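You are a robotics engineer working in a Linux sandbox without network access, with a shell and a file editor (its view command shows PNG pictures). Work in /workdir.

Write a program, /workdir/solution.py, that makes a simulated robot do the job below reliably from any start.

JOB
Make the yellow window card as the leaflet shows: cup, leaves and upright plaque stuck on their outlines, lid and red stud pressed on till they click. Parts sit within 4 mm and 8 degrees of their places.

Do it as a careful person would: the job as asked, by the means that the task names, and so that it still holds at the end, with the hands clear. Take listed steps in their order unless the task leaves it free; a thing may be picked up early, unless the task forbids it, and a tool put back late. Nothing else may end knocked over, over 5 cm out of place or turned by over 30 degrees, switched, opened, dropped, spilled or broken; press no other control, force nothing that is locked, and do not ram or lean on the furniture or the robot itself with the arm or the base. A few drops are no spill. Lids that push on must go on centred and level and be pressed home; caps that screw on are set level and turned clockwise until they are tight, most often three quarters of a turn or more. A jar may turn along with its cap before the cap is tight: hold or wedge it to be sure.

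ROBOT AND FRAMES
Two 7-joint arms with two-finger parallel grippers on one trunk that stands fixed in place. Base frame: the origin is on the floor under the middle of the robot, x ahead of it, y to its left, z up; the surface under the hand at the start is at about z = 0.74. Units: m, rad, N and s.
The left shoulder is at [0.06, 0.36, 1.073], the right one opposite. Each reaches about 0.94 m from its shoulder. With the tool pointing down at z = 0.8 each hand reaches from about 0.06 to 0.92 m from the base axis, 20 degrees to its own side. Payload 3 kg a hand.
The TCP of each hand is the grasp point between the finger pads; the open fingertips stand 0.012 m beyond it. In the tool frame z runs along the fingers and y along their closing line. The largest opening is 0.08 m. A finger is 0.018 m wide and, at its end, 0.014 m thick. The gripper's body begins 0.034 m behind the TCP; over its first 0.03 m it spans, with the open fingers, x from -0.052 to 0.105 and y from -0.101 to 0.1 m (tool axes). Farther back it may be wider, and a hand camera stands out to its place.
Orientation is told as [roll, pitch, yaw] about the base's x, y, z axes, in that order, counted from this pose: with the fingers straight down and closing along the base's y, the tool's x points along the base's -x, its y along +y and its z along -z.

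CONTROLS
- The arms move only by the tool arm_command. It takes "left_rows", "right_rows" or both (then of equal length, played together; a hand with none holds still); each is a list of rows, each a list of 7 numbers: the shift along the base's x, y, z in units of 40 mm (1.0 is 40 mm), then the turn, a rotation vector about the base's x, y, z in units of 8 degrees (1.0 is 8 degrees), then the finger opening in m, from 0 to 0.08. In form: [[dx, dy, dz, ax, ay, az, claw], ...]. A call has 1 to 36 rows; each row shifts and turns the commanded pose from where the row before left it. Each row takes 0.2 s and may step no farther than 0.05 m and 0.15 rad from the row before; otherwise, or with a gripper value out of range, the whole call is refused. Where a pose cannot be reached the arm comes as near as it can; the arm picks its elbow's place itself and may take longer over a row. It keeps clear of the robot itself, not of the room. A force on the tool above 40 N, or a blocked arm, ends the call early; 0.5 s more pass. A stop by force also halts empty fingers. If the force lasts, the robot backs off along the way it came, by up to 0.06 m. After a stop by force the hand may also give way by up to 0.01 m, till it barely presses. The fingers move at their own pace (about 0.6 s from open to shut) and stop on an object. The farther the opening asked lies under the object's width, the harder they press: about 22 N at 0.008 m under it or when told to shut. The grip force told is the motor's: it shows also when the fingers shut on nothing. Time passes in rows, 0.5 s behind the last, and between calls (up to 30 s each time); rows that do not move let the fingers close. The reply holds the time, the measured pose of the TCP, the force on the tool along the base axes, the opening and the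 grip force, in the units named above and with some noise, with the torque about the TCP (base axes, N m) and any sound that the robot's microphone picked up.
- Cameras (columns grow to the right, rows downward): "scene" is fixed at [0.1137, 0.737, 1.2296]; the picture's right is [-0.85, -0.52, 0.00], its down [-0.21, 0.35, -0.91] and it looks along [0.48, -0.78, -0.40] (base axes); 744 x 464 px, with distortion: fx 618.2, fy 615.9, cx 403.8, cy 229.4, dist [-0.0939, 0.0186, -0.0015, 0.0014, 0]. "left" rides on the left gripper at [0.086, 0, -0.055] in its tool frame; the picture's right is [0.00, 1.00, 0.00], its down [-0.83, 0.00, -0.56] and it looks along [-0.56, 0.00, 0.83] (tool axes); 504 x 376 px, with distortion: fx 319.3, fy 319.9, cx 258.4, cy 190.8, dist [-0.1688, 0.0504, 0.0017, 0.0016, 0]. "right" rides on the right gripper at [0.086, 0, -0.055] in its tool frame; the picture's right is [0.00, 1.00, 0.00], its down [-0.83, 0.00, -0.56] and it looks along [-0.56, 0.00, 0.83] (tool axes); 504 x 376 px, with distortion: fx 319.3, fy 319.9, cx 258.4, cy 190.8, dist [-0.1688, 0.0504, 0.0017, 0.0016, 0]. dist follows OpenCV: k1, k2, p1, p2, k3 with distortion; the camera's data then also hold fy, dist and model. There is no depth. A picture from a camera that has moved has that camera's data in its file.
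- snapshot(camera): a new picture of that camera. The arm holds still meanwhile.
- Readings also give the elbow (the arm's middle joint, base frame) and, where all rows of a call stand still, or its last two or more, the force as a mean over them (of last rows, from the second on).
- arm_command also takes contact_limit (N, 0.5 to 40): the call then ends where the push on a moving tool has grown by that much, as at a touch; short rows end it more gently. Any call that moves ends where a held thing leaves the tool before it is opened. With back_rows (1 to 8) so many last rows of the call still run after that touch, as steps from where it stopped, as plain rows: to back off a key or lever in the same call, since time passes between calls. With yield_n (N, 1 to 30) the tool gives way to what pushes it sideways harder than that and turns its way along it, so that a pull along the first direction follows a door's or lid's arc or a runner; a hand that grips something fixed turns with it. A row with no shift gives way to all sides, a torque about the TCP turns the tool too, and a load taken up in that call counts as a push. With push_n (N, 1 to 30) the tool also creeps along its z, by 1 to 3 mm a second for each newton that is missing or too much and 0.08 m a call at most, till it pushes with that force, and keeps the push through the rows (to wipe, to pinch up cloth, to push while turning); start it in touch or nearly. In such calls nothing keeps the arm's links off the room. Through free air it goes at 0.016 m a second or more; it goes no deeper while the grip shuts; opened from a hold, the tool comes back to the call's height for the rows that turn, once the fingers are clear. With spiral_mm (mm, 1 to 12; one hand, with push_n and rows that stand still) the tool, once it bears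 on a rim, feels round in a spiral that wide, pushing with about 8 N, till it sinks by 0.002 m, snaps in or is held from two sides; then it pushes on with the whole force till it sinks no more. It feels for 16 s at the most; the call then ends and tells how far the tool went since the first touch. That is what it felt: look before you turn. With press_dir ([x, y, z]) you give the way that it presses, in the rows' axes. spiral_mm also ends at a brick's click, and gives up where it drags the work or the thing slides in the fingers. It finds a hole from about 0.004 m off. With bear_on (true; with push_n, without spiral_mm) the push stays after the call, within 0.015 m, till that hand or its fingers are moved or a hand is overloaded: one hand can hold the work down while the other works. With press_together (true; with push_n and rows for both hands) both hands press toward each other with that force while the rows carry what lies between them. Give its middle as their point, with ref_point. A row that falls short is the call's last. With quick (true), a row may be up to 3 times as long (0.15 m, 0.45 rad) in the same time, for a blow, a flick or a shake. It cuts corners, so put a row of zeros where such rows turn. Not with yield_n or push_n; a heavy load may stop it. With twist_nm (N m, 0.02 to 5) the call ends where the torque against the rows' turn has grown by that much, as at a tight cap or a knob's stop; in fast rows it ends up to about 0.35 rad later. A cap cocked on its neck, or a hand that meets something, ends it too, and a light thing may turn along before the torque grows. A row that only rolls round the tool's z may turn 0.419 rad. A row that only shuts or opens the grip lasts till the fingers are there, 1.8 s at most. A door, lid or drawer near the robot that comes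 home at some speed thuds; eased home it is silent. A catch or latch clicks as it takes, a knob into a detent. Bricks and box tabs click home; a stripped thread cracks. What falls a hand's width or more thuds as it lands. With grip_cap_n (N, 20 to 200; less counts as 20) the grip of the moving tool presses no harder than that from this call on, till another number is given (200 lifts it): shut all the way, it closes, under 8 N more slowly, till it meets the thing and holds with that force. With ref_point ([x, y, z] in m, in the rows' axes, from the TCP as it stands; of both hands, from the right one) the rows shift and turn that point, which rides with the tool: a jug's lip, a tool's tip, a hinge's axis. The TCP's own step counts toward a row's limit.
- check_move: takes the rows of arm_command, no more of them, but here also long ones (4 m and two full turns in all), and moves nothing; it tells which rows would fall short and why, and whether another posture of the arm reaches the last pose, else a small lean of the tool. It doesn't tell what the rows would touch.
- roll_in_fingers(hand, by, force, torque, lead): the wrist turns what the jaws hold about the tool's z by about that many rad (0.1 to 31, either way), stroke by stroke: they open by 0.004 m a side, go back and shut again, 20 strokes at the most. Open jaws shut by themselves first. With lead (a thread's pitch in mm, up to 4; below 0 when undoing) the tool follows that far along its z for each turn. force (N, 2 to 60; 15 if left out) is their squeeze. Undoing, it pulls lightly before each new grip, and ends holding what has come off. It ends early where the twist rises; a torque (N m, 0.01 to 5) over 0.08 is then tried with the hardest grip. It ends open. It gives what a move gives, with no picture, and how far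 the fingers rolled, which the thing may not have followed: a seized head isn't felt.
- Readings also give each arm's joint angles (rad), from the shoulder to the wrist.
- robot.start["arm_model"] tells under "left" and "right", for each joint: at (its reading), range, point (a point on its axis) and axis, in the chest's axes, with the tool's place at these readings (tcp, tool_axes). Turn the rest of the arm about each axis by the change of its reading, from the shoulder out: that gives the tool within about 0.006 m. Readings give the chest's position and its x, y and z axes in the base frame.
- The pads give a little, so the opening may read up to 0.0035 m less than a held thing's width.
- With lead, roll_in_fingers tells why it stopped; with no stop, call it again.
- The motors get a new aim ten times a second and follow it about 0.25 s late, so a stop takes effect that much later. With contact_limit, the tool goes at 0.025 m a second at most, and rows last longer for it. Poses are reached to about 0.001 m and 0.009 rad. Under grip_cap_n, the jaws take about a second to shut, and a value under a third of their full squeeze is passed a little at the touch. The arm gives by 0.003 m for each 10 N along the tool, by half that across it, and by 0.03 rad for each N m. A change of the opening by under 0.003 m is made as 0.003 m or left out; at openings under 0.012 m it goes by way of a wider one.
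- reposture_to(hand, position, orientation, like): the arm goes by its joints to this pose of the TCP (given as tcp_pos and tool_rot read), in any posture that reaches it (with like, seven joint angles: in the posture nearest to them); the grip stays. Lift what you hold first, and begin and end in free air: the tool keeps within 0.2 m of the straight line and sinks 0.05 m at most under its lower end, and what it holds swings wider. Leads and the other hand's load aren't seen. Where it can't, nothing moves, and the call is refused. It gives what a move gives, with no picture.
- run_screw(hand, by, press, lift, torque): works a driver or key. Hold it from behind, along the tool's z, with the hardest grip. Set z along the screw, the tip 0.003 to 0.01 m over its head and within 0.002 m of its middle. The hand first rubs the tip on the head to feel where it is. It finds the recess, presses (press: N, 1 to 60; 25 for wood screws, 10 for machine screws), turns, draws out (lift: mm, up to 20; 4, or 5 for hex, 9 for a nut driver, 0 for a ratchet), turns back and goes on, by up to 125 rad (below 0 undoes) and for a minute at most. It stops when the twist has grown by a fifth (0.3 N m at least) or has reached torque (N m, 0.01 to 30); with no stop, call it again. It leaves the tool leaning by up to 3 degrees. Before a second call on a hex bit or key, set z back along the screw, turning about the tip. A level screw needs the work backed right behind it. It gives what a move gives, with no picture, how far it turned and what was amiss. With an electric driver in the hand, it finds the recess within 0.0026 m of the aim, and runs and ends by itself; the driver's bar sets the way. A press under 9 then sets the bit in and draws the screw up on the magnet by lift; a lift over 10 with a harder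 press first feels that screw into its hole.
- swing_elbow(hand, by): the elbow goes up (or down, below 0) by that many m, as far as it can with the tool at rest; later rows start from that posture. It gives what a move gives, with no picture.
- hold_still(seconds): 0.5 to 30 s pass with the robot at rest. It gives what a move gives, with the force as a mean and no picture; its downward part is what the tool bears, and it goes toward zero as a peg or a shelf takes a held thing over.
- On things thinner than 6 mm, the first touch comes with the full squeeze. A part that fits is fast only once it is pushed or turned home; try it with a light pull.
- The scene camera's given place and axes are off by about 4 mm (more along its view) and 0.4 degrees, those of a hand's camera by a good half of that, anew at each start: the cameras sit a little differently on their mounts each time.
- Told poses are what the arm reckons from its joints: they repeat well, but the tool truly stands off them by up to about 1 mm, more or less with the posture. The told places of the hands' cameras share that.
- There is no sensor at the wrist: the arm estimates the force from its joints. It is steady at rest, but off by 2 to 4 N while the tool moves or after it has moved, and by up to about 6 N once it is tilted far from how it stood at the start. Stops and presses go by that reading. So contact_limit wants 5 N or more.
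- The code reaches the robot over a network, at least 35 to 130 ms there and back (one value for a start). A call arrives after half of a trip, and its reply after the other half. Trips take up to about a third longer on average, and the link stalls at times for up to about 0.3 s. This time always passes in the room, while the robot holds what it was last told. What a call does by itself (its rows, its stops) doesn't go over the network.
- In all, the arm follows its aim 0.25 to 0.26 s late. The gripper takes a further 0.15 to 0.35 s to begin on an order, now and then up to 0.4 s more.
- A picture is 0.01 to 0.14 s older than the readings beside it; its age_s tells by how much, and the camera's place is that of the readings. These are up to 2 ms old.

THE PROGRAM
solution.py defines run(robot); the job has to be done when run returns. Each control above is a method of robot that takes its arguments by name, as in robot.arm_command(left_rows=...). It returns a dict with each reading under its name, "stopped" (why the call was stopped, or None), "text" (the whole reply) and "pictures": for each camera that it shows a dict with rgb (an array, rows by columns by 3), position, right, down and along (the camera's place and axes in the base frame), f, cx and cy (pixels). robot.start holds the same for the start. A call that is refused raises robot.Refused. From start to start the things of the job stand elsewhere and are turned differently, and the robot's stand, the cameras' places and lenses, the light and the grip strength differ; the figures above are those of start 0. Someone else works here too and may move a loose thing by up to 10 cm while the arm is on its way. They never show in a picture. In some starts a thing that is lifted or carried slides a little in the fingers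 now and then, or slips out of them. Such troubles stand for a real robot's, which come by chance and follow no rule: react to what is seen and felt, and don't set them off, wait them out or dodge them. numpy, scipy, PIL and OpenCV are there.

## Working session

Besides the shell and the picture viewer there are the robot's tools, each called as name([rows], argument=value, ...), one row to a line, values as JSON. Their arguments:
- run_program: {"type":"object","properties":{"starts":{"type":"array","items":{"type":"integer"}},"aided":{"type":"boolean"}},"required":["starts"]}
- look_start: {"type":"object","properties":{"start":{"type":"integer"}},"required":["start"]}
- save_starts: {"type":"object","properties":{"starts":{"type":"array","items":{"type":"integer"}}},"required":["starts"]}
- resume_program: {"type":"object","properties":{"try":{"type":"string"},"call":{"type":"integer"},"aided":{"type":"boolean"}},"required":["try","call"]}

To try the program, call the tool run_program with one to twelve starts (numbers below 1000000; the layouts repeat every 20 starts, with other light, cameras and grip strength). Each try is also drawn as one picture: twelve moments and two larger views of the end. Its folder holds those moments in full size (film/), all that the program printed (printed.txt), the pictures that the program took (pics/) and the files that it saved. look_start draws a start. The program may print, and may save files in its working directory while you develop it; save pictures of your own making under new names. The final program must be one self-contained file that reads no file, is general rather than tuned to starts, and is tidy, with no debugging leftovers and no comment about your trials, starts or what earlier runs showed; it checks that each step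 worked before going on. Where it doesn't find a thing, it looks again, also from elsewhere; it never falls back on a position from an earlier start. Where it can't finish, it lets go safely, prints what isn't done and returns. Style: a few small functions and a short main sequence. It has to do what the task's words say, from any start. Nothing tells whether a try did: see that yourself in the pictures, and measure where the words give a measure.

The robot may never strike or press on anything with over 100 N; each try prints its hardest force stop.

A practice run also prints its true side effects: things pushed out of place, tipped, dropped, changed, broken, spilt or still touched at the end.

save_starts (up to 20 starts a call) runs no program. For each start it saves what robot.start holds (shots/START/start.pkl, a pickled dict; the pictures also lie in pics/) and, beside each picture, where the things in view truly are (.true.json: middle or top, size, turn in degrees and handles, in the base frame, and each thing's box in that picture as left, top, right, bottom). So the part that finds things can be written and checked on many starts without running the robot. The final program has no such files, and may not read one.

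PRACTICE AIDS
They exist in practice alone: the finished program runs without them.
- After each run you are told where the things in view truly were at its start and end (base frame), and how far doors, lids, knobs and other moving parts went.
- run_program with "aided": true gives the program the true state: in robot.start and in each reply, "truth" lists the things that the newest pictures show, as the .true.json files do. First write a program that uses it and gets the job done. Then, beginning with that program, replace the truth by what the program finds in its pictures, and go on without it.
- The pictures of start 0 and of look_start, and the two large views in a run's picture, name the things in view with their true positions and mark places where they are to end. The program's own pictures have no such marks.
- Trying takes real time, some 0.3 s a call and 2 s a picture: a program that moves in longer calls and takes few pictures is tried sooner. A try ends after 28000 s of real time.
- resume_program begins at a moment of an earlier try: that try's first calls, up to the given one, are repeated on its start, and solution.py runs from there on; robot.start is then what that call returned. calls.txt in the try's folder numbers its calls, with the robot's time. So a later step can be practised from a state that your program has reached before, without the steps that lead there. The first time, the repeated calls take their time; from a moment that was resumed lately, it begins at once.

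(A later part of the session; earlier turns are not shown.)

View /tmp/m0.png

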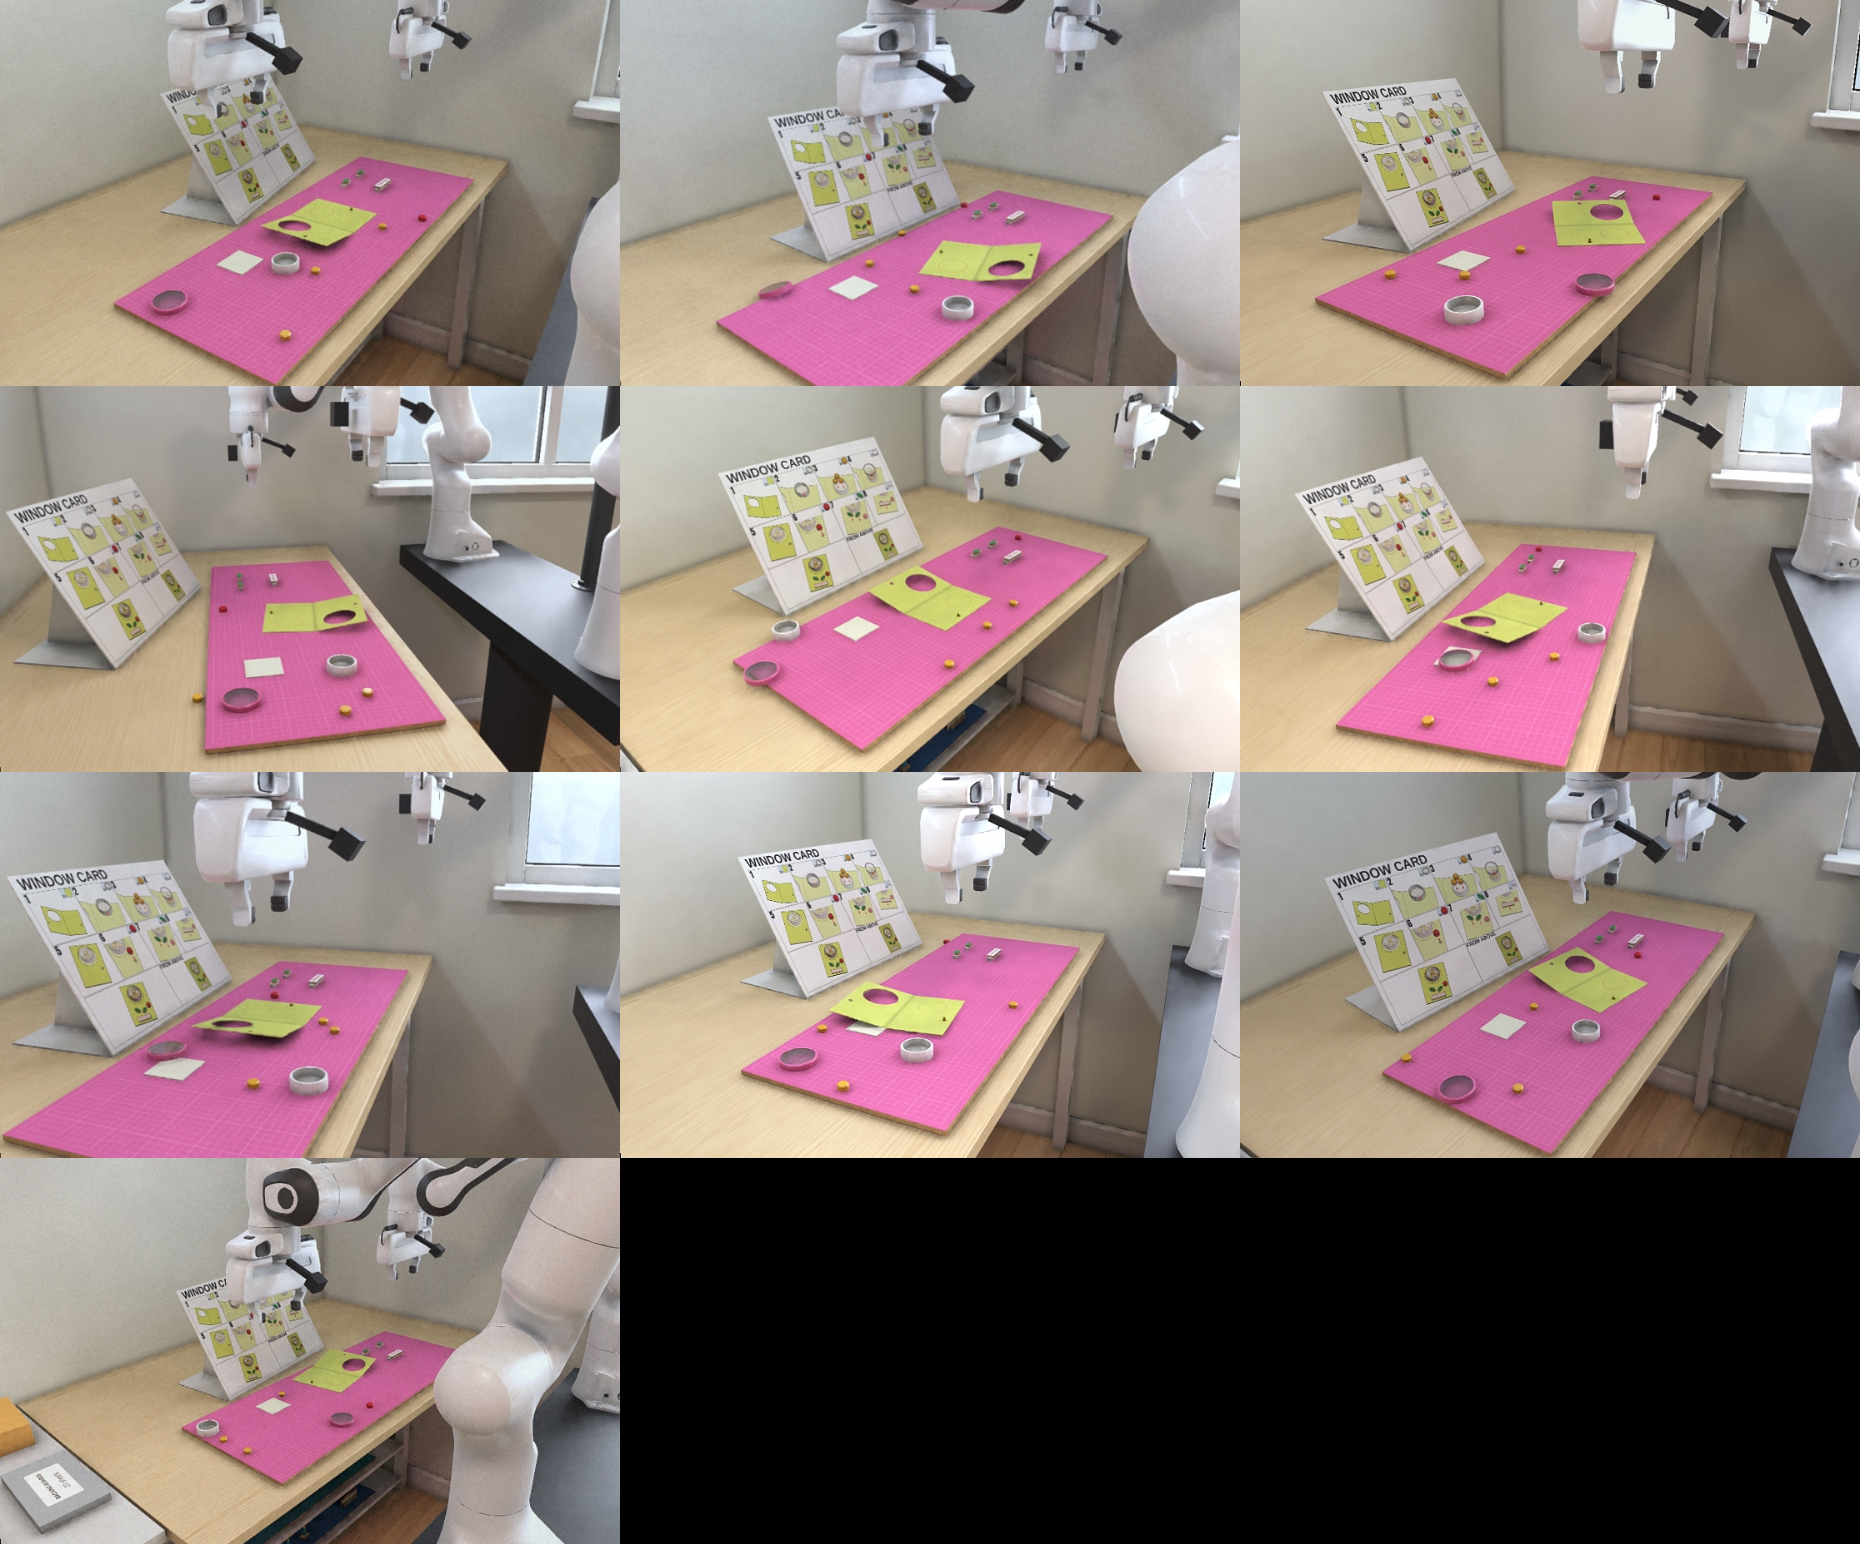

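```bash
mkdir -p /workdir/dev; cd /workdir; cat > dev/base.py <<'E'
import numpy as np, cv2, pickle
from scipy.spatial.transform import Rotation as Rot
R0=np.diag([-1.,1.,-1.])
def rpy(r=0,p=0,y=0): return Rot.from_euler('xyz',[r,p,y]).as_matrix()@R0
class Arm:
    def __init__(s,robot,side):
        s.r=robot; s.side=side; s.upd(robot.start); s.p=s.pos.copy(); s.R=s.rot.copy(); s.w=s.width
    def upd(s,d):
        s.d=d; s.pos=np.array(d[s.side+'_tcp_pos']); s.rot=rpy(*d[s.side+'_tool_rot']); s.width=d[s.side+'_width']; s.force=np.array(d[s.side+'_wrist_force'])
    def rows(s,p,R,w,step=0.04,astep=0.13,n=None):
        dp=np.array(p)-s.p; rv=Rot.from_matrix(R@s.R.T).as_rotvec()
        n=n or max(1,int(np.ceil(max(np.linalg.norm(dp)/step,np.linalg.norm(rv)/astep))))
        return [[*(dp/n/0.04),*(rv/n/np.radians(8)),w] for _ in range(n)]
    def go(s,p=None,R=None,w=None,step=0.04,hold=0,**k):
        p=s.p if p is None else np.array(p,float); R=s.R if R is None else R; w=s.w if w is None else w
        rows=s.rows(p,R,w,step)+[[0,0,0,0,0,0,w]]*hold
        for i in range(0,len(rows),36):
            d=s.r.arm_command(**{s.side+'_rows':[[float(x) for x in r] for r in rows[i:i+36]]},**k)
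            s.upd(d)
            if d['stopped']: break
        s.w=w
        if d['stopped'] or k.get('push_n'): s.p=s.pos.copy(); s.R=s.rot.copy()
        else: s.p=p; s.R=R
        print(s.side,'go',np.round(p,4),'->',s.pos,'err',np.round((s.pos-p)*1000,1),'w',s.width,'F',s.force,'stop',d['stopped'])
        return d
    def snap(s):
        d=s.r.snapshot(camera=s.side); s.upd(d); return d['pictures'][s.side]
CAM=np.array([0.086,0,-0.055]); ALONG=np.array([-0.5615,0,0.8275])
def view(target,R,dist): return np.array(target)-R@(ALONG*dist+CAM)
E
cat > dev/e1.py <<'E'
def run(robot):
    L=Arm(robot,'left'); Rr=Arm(robot,'right')
    print([k for k in dir(robot) if not k.startswith('_')])
    yaw=np.radians(11)
    c=np.array([0.905,-0.137,0.873]); u=np.array([-np.sin(yaw),np.cos(yaw),0]); f=np.array([np.cos(yaw),np.sin(yaw),0])
    up=f*0.5+np.array([0,0,0.866])
    R=rpy(0,np.radians(-22),yaw)
    d=Rr.go(view(c,R,0.36),R); print(d['text']); print(d.keys(), d['pictures'].keys()); Rr.snap()
    for a,b in [(0.1,0.06),(0,0.06),(-0.1,0.06),(-0.1,-0.0),(0.0,-0.0),(0.1,-0.0),(0.09,-0.06),(-0.09,-0.06)]:
        Rr.go(view(c+u*a+up*b,R,0.2),R); Rr.snap()
    Rr.go([0.6,-0.27,0.95],rpy())
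    Rr.go(view([0.64,-0.27,0.76],rpy(),0.17),rpy()); Rr.snap()
    Rr.go(view([0.62,-0.085,0.76],rpy(),0.19),rpy()); Rr.snap()
    Rr.go([0.5,-0.3,0.95],rpy())
    L.go(view([0.6,0.134,0.76],rpy(),0.16),rpy()); L.snap()
    L.go(view([0.67,0.319,0.76],rpy(),0.16),rpy()); L.snap()
E
cat dev/base.py dev/e1.py > solution.py
```

```text
(no output)
```

run_program(starts=[0], aided=true)

```text
start 0: the program crashed; ended at 2 s after 2 calls; force stops 0; side effects: none; picture: runs/003_start0/film.png
truly, at the start (base frame, m): yellow window card middle [0.62, -0.085, 0.754], turned -90.0 degrees; shaker cup middle [0.584, 0.134, 0.758], turned -61.0 degrees; gold shaker bead middle [0.506, -0.082, 0.754], turned -30.0 degrees; gold shaker bead middle [0.529, 0.123, 0.754], turned -92.0 degrees; gold shaker bead middle [0.472, 0.286, 0.754], turned 14.0 degrees; stick-on leaf middle [0.68, -0.235, 0.761], turned -90.0 degrees; stick-on leaf middle [0.68, -0.305, 0.761], turned -90.0 degrees; stick-on plaque middle [0.6, -0.27, 0.761], turned -90.0 degrees; shaker lid middle [0.67, 0.319, 0.755], turned 59.0 degrees; red press stud middle [0.453, -0.159, 0.755], turned 50.0 degrees; yellow window card cover middle [0.611, 0.014, 0.76], turned to 11.0 degrees (shut 180.0, open 0.0); pink project board middle [0.59, -0.035, 0.749], turned -90.0 degrees; window card leaflet middle [0.905, -0.137, 0.873], turned -79.0 degrees
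truly, at the end (base frame, m): yellow window card middle [0.62, -0.085, 0.754], turned -90.0 degrees; shaker cup middle [0.584, 0.134, 0.758], turned -61.0 degrees; gold shaker bead middle [0.506, -0.082, 0.754], turned -30.0 degrees; gold shaker bead middle [0.529, 0.123, 0.754], turned -92.0 degrees; gold shaker bead middle [0.472, 0.286, 0.754], turned 14.0 degrees; stick-on leaf middle [0.68, -0.235, 0.761], turned -90.0 degrees; stick-on leaf middle [0.68, -0.305, 0.761], turned -90.0 degrees; stick-on plaque middle [0.6, -0.27, 0.761], turned -90.0 degrees; shaker lid middle [0.67, 0.319, 0.755], turned 59.0 degrees; red press stud middle [0.453, -0.159, 0.755], turned 50.0 degrees; window card leaflet middle [0.905, -0.137, 0.873], turned -79.0 degrees; yellow window card cover middle [0.611, 0.014, 0.76], turned to 11.0 degrees (shut 180.0, open 0.0); pink project board middle [0.59, -0.035, 0.749], turned -90.0 degrees
truly, parts that move: yellow window card cover turns from 180 (shut) to 0 (open) degrees: 11 at the start, 11 to 11 on the way, 11 at the end
['Refused', 'start']
right go [ 0.71   -0.1749  1.0547] -> [ 0.7101 -0.1757  1.0561] err [ 0.1 -0.8  1.4] w 0.0799 F [0.2 1.7 2.4] stop None
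t: 1.8
left_tcp_pos: [0.6072, 0.2003, 1.053]
left_tool_rot: [-0.002, -0.002, 0.002]
left_wrist_force: [0.7, -0.7, 1.3]
left_wrist_torque: [0.17, 0.06, -0.1]
left_width: 0.0799
left_gripper_force: 0.1
left_joint angles: [0.195, 0.082, 0.091, 2.014, -0.007, 1.042, 0.291]
left_elbow: [0.164, 0.3318, 1.3811]
right_tcp_pos: [0.7101, -0.1757, 1.0561]
right_tool_rot: [-0.002, -0.381, 0.192]
right_wrist_force: [0.2, 1.7, 2.4]
right_wrist_torque: [-0.36, 0.13, 0.04]
right_width: 0.0799
right_gripper_force: 0.1
right_joint angles: [0.157, 0.234, 0.129, 1.93, -0.112, 0.602, 0.166]
right_elbow: [0.209, -0.3261, 1.3612]
right joints allow a turn about the tool's z of: [1.92, -4.363]
chest position: [-0.0002, -0.0002, 1.0729]
chest axes: [[1.0, 0.0, 0.0001], [0.0, 1.0, 0.0], [-0.0001, 0.0, 1.0]]
dict_keys(['stopped', 'text', 't', 'left_tcp_pos', 'left_tool_rot', 'left_wrist_force', 'left_wrist_torque', 'left_width', 'left_gripper_force', 'left_joint angles', 'left_elbow', 'right_tcp_pos', 'right_tool_rot', 'right_wrist_force', 'right_wrist_torque', 'right_width', 'right_gripper_force', 'right_joint angles', 'right_elbow', "right joints allow a turn about the tool's z of", 'chest position', 'chest axes', 'truth', 'pictures']) dict_keys([])
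Traceback (most recent call last):
  File "solution.py", line 37, in run
    d=Rr.go(view(c,R,0.36),R); print(d['text']); print(d.keys(), d['pictures'].keys()); Rr.snap()
                                                                                        ~~~~~~~^^
  File "solution.py", line 27, in snap
    d=s.r.snapshot(camera=s.side); s.upd(d); return d['pictures'][s.side]
                                   ~~~~~^^^
  File "solution.py", line 9, in upd
    s.d=d; s.pos=np.array(d[s.side+'_tcp_pos']); s.rot=rpy(*d[s.side+'_tool_rot']); s.width=d[s.side+'_width']; s.force=np.array(d[s.side+'_wrist_force'])
                          ~^^^^^^^^^^^^^^^^^^^
KeyError: 'right_tcp_pos'
```

```bash
cd /workdir; sed -i "s/d=s.r.snapshot(camera=s.side); s.upd(d); return/d=s.r.snapshot(camera=s.side); s.truth=d.get('truth'); return/" dev/base.py; cat dev/base.py dev/e1.py > solution.py
```

```text
(no output)
```

run_program(starts=[0], aided=true)

```text
start 0: the program ran to its end; ended at 29 s after 28 calls; force stops 0; side effects: none; picture: runs/004_start0/film.png
truly, at the start (base frame, m): yellow window card middle [0.62, -0.085, 0.754], turned -90.0 degrees; shaker cup middle [0.584, 0.134, 0.758], turned -61.0 degrees; gold shaker bead middle [0.506, -0.082, 0.754], turned -30.0 degrees; gold shaker bead middle [0.529, 0.123, 0.754], turned -92.0 degrees; gold shaker bead middle [0.472, 0.286, 0.754], turned 14.0 degrees; stick-on leaf middle [0.68, -0.235, 0.761], turned -90.0 degrees; stick-on leaf middle [0.68, -0.305, 0.761], turned -90.0 degrees; stick-on plaque middle [0.6, -0.27, 0.761], turned -90.0 degrees; shaker lid middle [0.67, 0.319, 0.755], turned 59.0 degrees; red press stud middle [0.453, -0.159, 0.755], turned 50.0 degrees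; yellow window card cover middle [0.611, 0.014, 0.76], turned to 11.0 degrees (shut 180.0, open 0.0); pink project board middle [0.59, -0.035, 0.749], turned -90.0 degrees; window card leaflet middle [0.905, -0.137, 0.873], turned -79.0 degrees
truly, at the end (base frame, m): yellow window card middle [0.62, -0.085, 0.754], turned -90.0 degrees; shaker cup middle [0.584, 0.134, 0.758], turned -61.0 degrees; gold shaker bead middle [0.506, -0.082, 0.754], turned -30.0 degrees; gold shaker bead middle [0.529, 0.123, 0.754], turned -92.0 degrees; gold shaker bead middle [0.472, 0.286, 0.754], turned 14.0 degrees; stick-on leaf middle [0.68, -0.235, 0.761], turned -90.0 degrees; stick-on leaf middle [0.68, -0.305, 0.761], turned -90.0 degrees; stick-on plaque middle [0.6, -0.27, 0.761], turned -90.0 degrees; shaker lid middle [0.67, 0.319, 0.755], turned 59.0 degrees; red press stud middle [0.453, -0.159, 0.755], turned 50.0 degrees; yellow window card cover middle [0.611, 0.014, 0.76], turned to 11.0 degrees (shut 180.0, open 0.0); pink project board middle [0.59, -0.035, 0.749], turned -90.0 degrees; window card leaflet middle [0.905, -0.137, 0.873], turned -79.0 degrees
truly, parts that move: yellow window card cover turns from 180 (shut) to 0 (open) degrees: 11 at the start, 11 to 11 on the way, 11 at the end
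 [0.2, 1.7, 2.4]
right_wrist_torque: [-0.36, 0.13, 0.04]
right_width: 0.0799
right_gripper_force: 0.1
right_joint angles: [0.157, 0.234, 0.129, 1.93, -0.112, 0.602, 0.166]
right_elbow: [0.209, -0.3261, 1.3612]
right joints allow a turn about the tool's z of: [1.92, -4.363]
chest position: [-0.0002, -0.0002, 1.0729]
chest axes: [[1.0, 0.0, 0.0001], [0.0, 1.0, 0.0], [-0.0001, 0.0, 1.0]]
dict_keys(['stopped', 'text', 't', 'left_tcp_pos', 'left_tool_rot', 'left_wrist_force', 'left_wrist_torque', 'left_width', 'left_gripper_force', 'left_joint angles', 'left_elbow', 'right_tcp_pos', 'right_tool_rot', 'right_wrist_force', 'right_wrist_torque', 'right_width', 'right_gripper_force', 'right_joint angles', 'right_elbow', "right joints allow a turn about the tool's z of", 'chest position', 'chest axes', 'truth', 'pictures']) dict_keys([])
right go [ 0.8508 -0.0457  1.0176] -> [ 0.8518 -0.0476  1.0194] err [ 1.  -1.9  1.8] w 0.0799 F [-0.9  2.8  2. ] stop None
right go [ 0.8699 -0.1438  1.0176] -> [ 0.8705 -0.1433  1.0179] err [0.6 0.5 0.3] w 0.0799 F [0.4 3.6 2.2] stop None
right go [ 0.889  -0.242   1.0176] -> [ 0.8897 -0.2417  1.0193] err [0.7 0.3 1.7] w 0.0799 F [-1.1  1.5  1.9] stop None
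right go [ 0.8595 -0.2477  0.9656] -> [ 0.8599 -0.2481  0.9658] err [ 0.4 -0.4  0.2] w 0.0799 F [1.5 3.5 1.8] stop None
right go [ 0.8404 -0.1496  0.9656] -> [ 0.8413 -0.1504  0.9651] err [ 0.9 -0.8 -0.5] w 0.0799 F [0.7 1.  1.2] stop None
right go [ 0.8213 -0.0514  0.9656] -> [ 0.8219 -0.0529  0.965 ] err [ 0.6 -1.5 -0.6] w 0.0799 F [0.7 1.8 3.1] stop None
right go [ 0.7938 -0.0669  0.9136] -> [ 0.7947 -0.0673  0.9145] err [ 0.9 -0.4  0.9] w 0.0799 F [1.1 1.6 1.7] stop None
right go [ 0.8282 -0.2436  0.9136] -> [ 0.8285 -0.2431  0.9145] err [0.3 0.5 0.9] w 0.0799 F [-0.1  2.1  0.9] stop None
right go [ 0.6  -0.27  0.95] -> [ 0.6012 -0.2708  0.9504] err [ 1.2 -0.8  0.4] w 0.0799 F [0.7 2.2 1.7] stop None
right go [ 0.6305 -0.27    0.8457] -> [ 0.6317 -0.2706  0.8459] err [ 1.2 -0.6  0.2] w 0.0799 F [0.  0.7 2.8] stop None
right go [ 0.5993 -0.085   0.8622] -> [ 0.6007 -0.0859  0.862 ] err [ 1.4 -0.9 -0.2] w 0.0799 F [-0.4  1.2  2.1] stop None
right go [ 0.5  -0.3   0.95] -> [ 0.5012 -0.3006  0.9496] err [ 1.2 -0.6 -0.4] w 0.0799 F [0.8 3.8 1.1] stop None
left go [0.5962 0.134  0.8374] -> [0.5957 0.1334 0.8371] err [-0.5 -0.6 -0.3] w 0.0799 F [0.9 1.  0.7] stop None
left go [0.6662 0.319  0.8374] -> [0.6662 0.3183 0.8376] err [ 0.  -0.7  0.2] w 0.0799 F [ 1.5 -2.2  2.5] stop None
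```

```bash
cd /workdir; ls runs/004_start0 runs/004_start0/pics | head -80; cat runs/004_start0/calls.txt | head -5; python3 - <<'E'
import cv2,glob,numpy as np
fs=sorted(glob.glob('runs/004_start0/pics/*_right.png'))
print(fs)
ims=[cv2.rotate(cv2.imread(f),cv2.ROTATE_180) for f in fs[1:]]
up=lambda i,k=2:cv2.resize(i,None,fx=k,fy=k,interpolation=cv2.INTER_CUBIC)
cv2.imwrite('/tmp/a.png',up(ims[0],3))
cv2.imwrite('/tmp/b.png',np.vstack([np.hstack([up(ims[1]),up(ims[3])]),np.hstack([up(ims[6]),up(ims[4])])]))
cv2.imwrite('/tmp/c.png',np.hstack([up(ims[7]),up(ims[8])]))
E
```

```text
runs/004_start0:
calls.txt
film
film.png
pics
printed.txt
solution.py

runs/004_start0/pics:
000_left.json
000_left.png
000_right.json
000_right.png
000_scene.json
000_scene.png
002_right.json
002_right.png
004_right.json
004_right.png
007_right.json
007_right.png
009_right.json
009_right.png
011_right.json
011_right.png
014_right.json
014_right.png
016_right.json
016_right.png
018_right.json
018_right.png
021_right.json
021_right.png
024_right.json
024_right.png
027_right.json
027_right.png
030_left.json
030_left.png
033_left.json
033_left.png
1 1.8 s arm_command
2 1.9 s snapshot
3 4.3 s arm_command
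4 4.4 s snapshot
5 6.4 s arm_command
['runs/004_start0/pics/000_right.png', 'runs/004_start0/pics/002_right.png', 'runs/004_start0/pics/004_right.png', 'runs/004_start0/pics/007_right.png', 'runs/004_start0/pics/009_right.png', 'runs/004_start0/pics/011_right.png', 'runs/004_start0/pics/014_right.png', 'runs/004_start0/pics/016_right.png', 'runs/004_start0/pics/018_right.png', 'runs/004_start0/pics/021_right.png', 'runs/004_start0/pics/024_right.png', 'runs/004_start0/pics/027_right.png']
```

View /tmp/b.png

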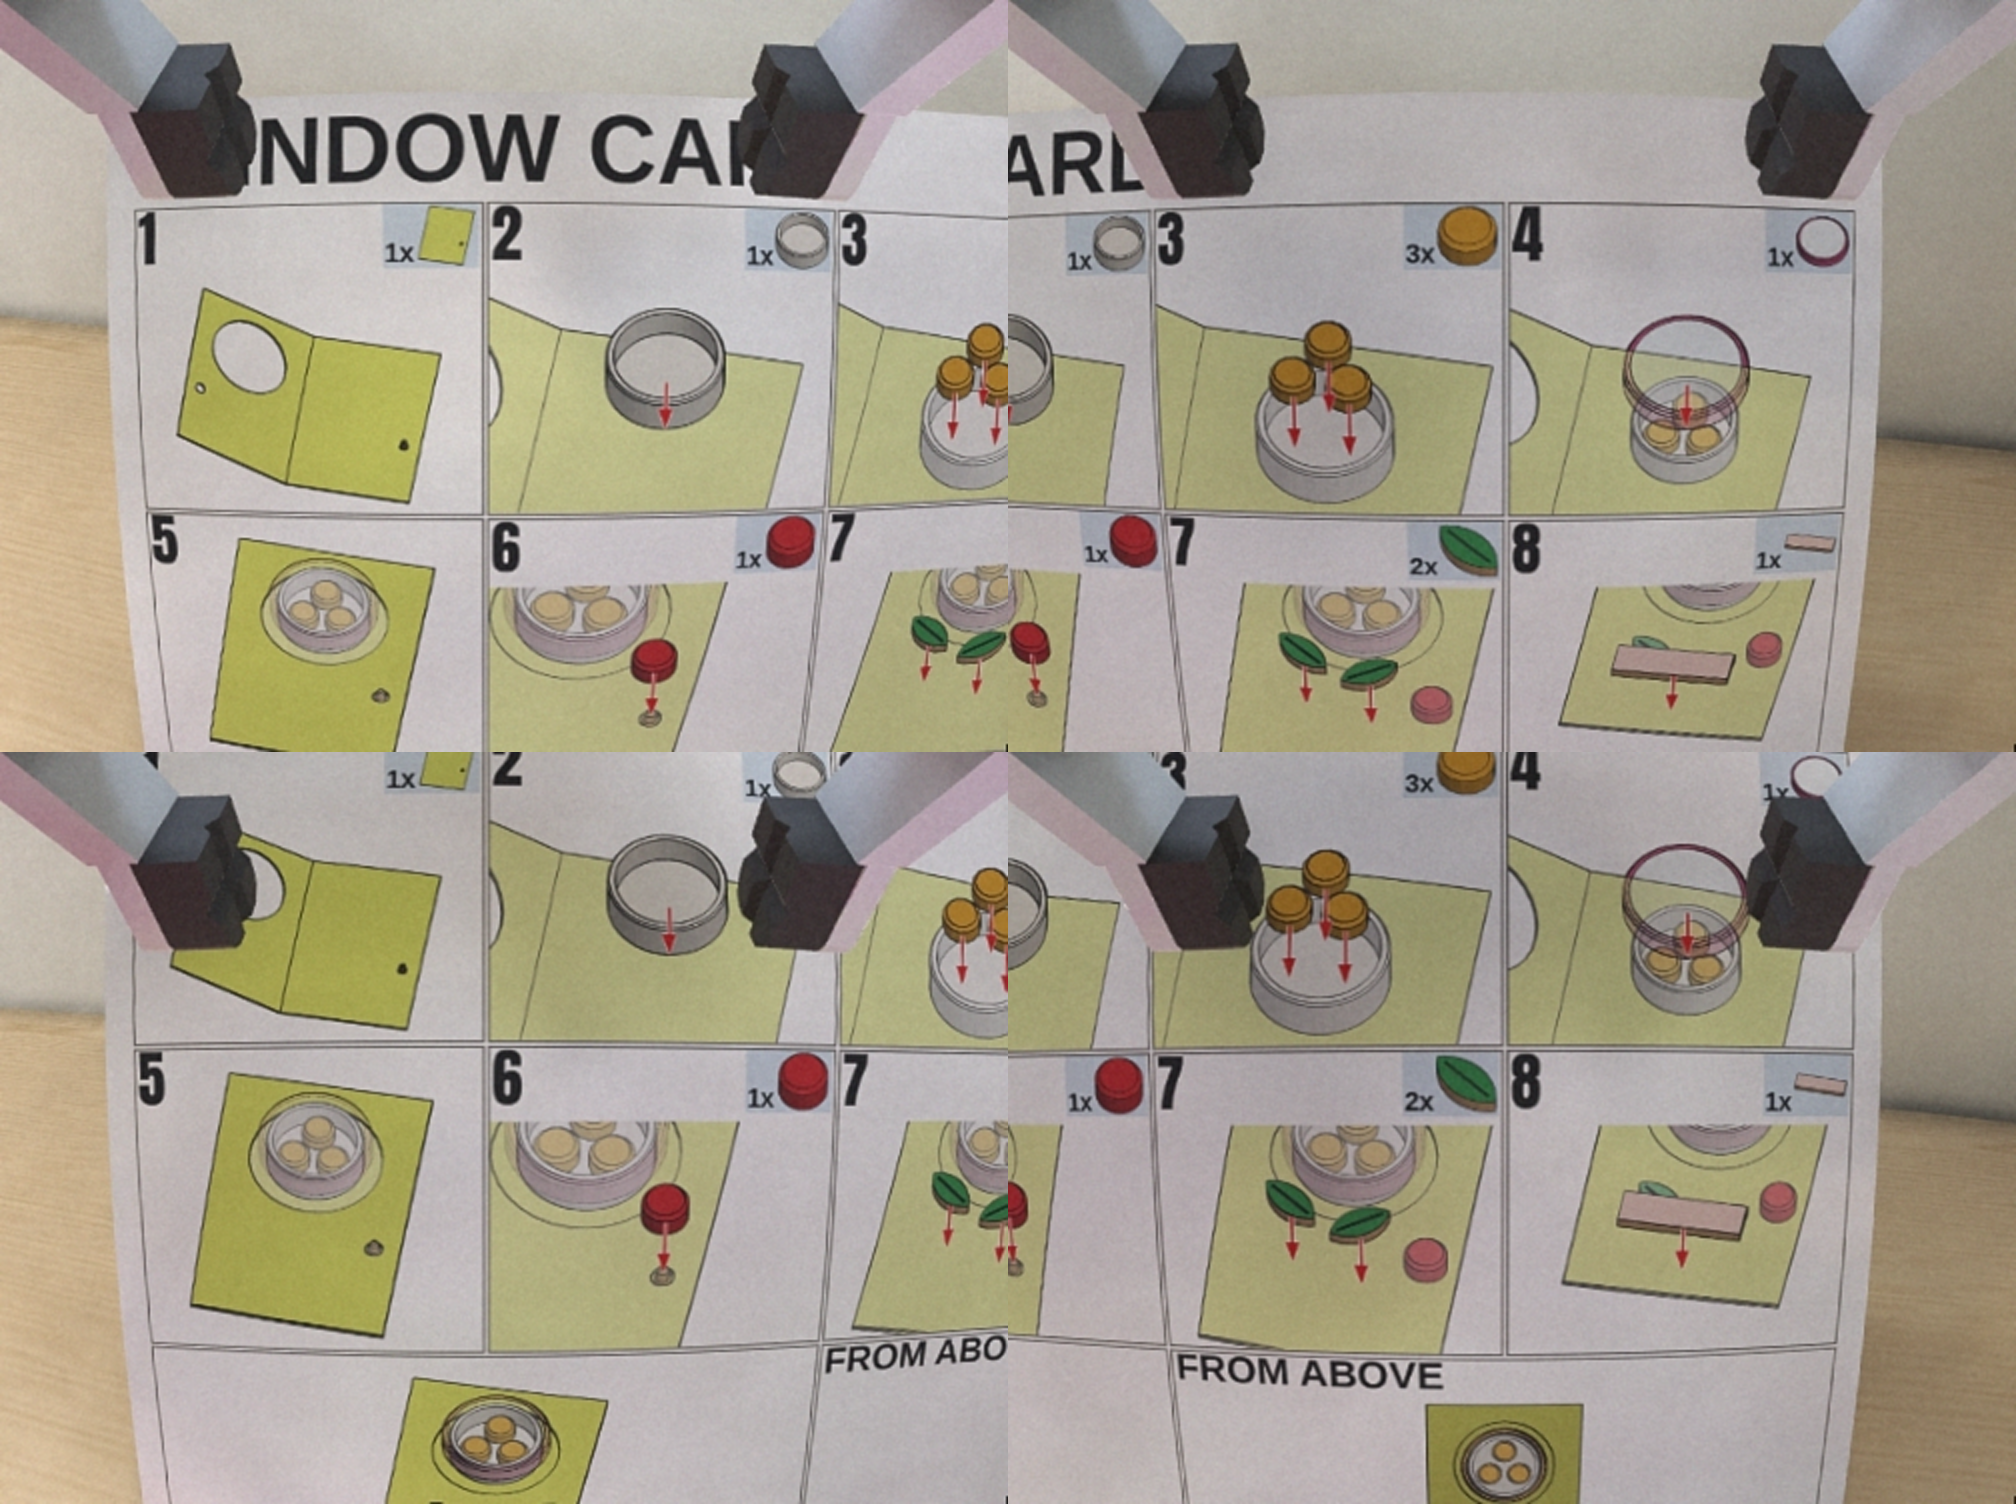

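```bash
cd /workdir; python3 - <<'E'
import cv2,glob,numpy as np
L=lambda n:cv2.rotate(cv2.imread('runs/004_start0/pics/'+n+'.png'),cv2.ROTATE_180)
up=lambda i,k=2:cv2.resize(i,None,fx=k,fy=k,interpolation=cv2.INTER_CUBIC)
cv2.imwrite('/tmp/c.png',np.hstack([up(L('018_right')[150:376,150:380],3.5),up(L('021_right')[150:376,150:380],3.5)]))
cv2.imwrite('/tmp/b.png',np.vstack([np.hstack([up(L('024_right')),up(L('027_right'))]),np.hstack([up(L('030_left')),up(L('033_left'))])]))
E
```

```text
(no output)
```

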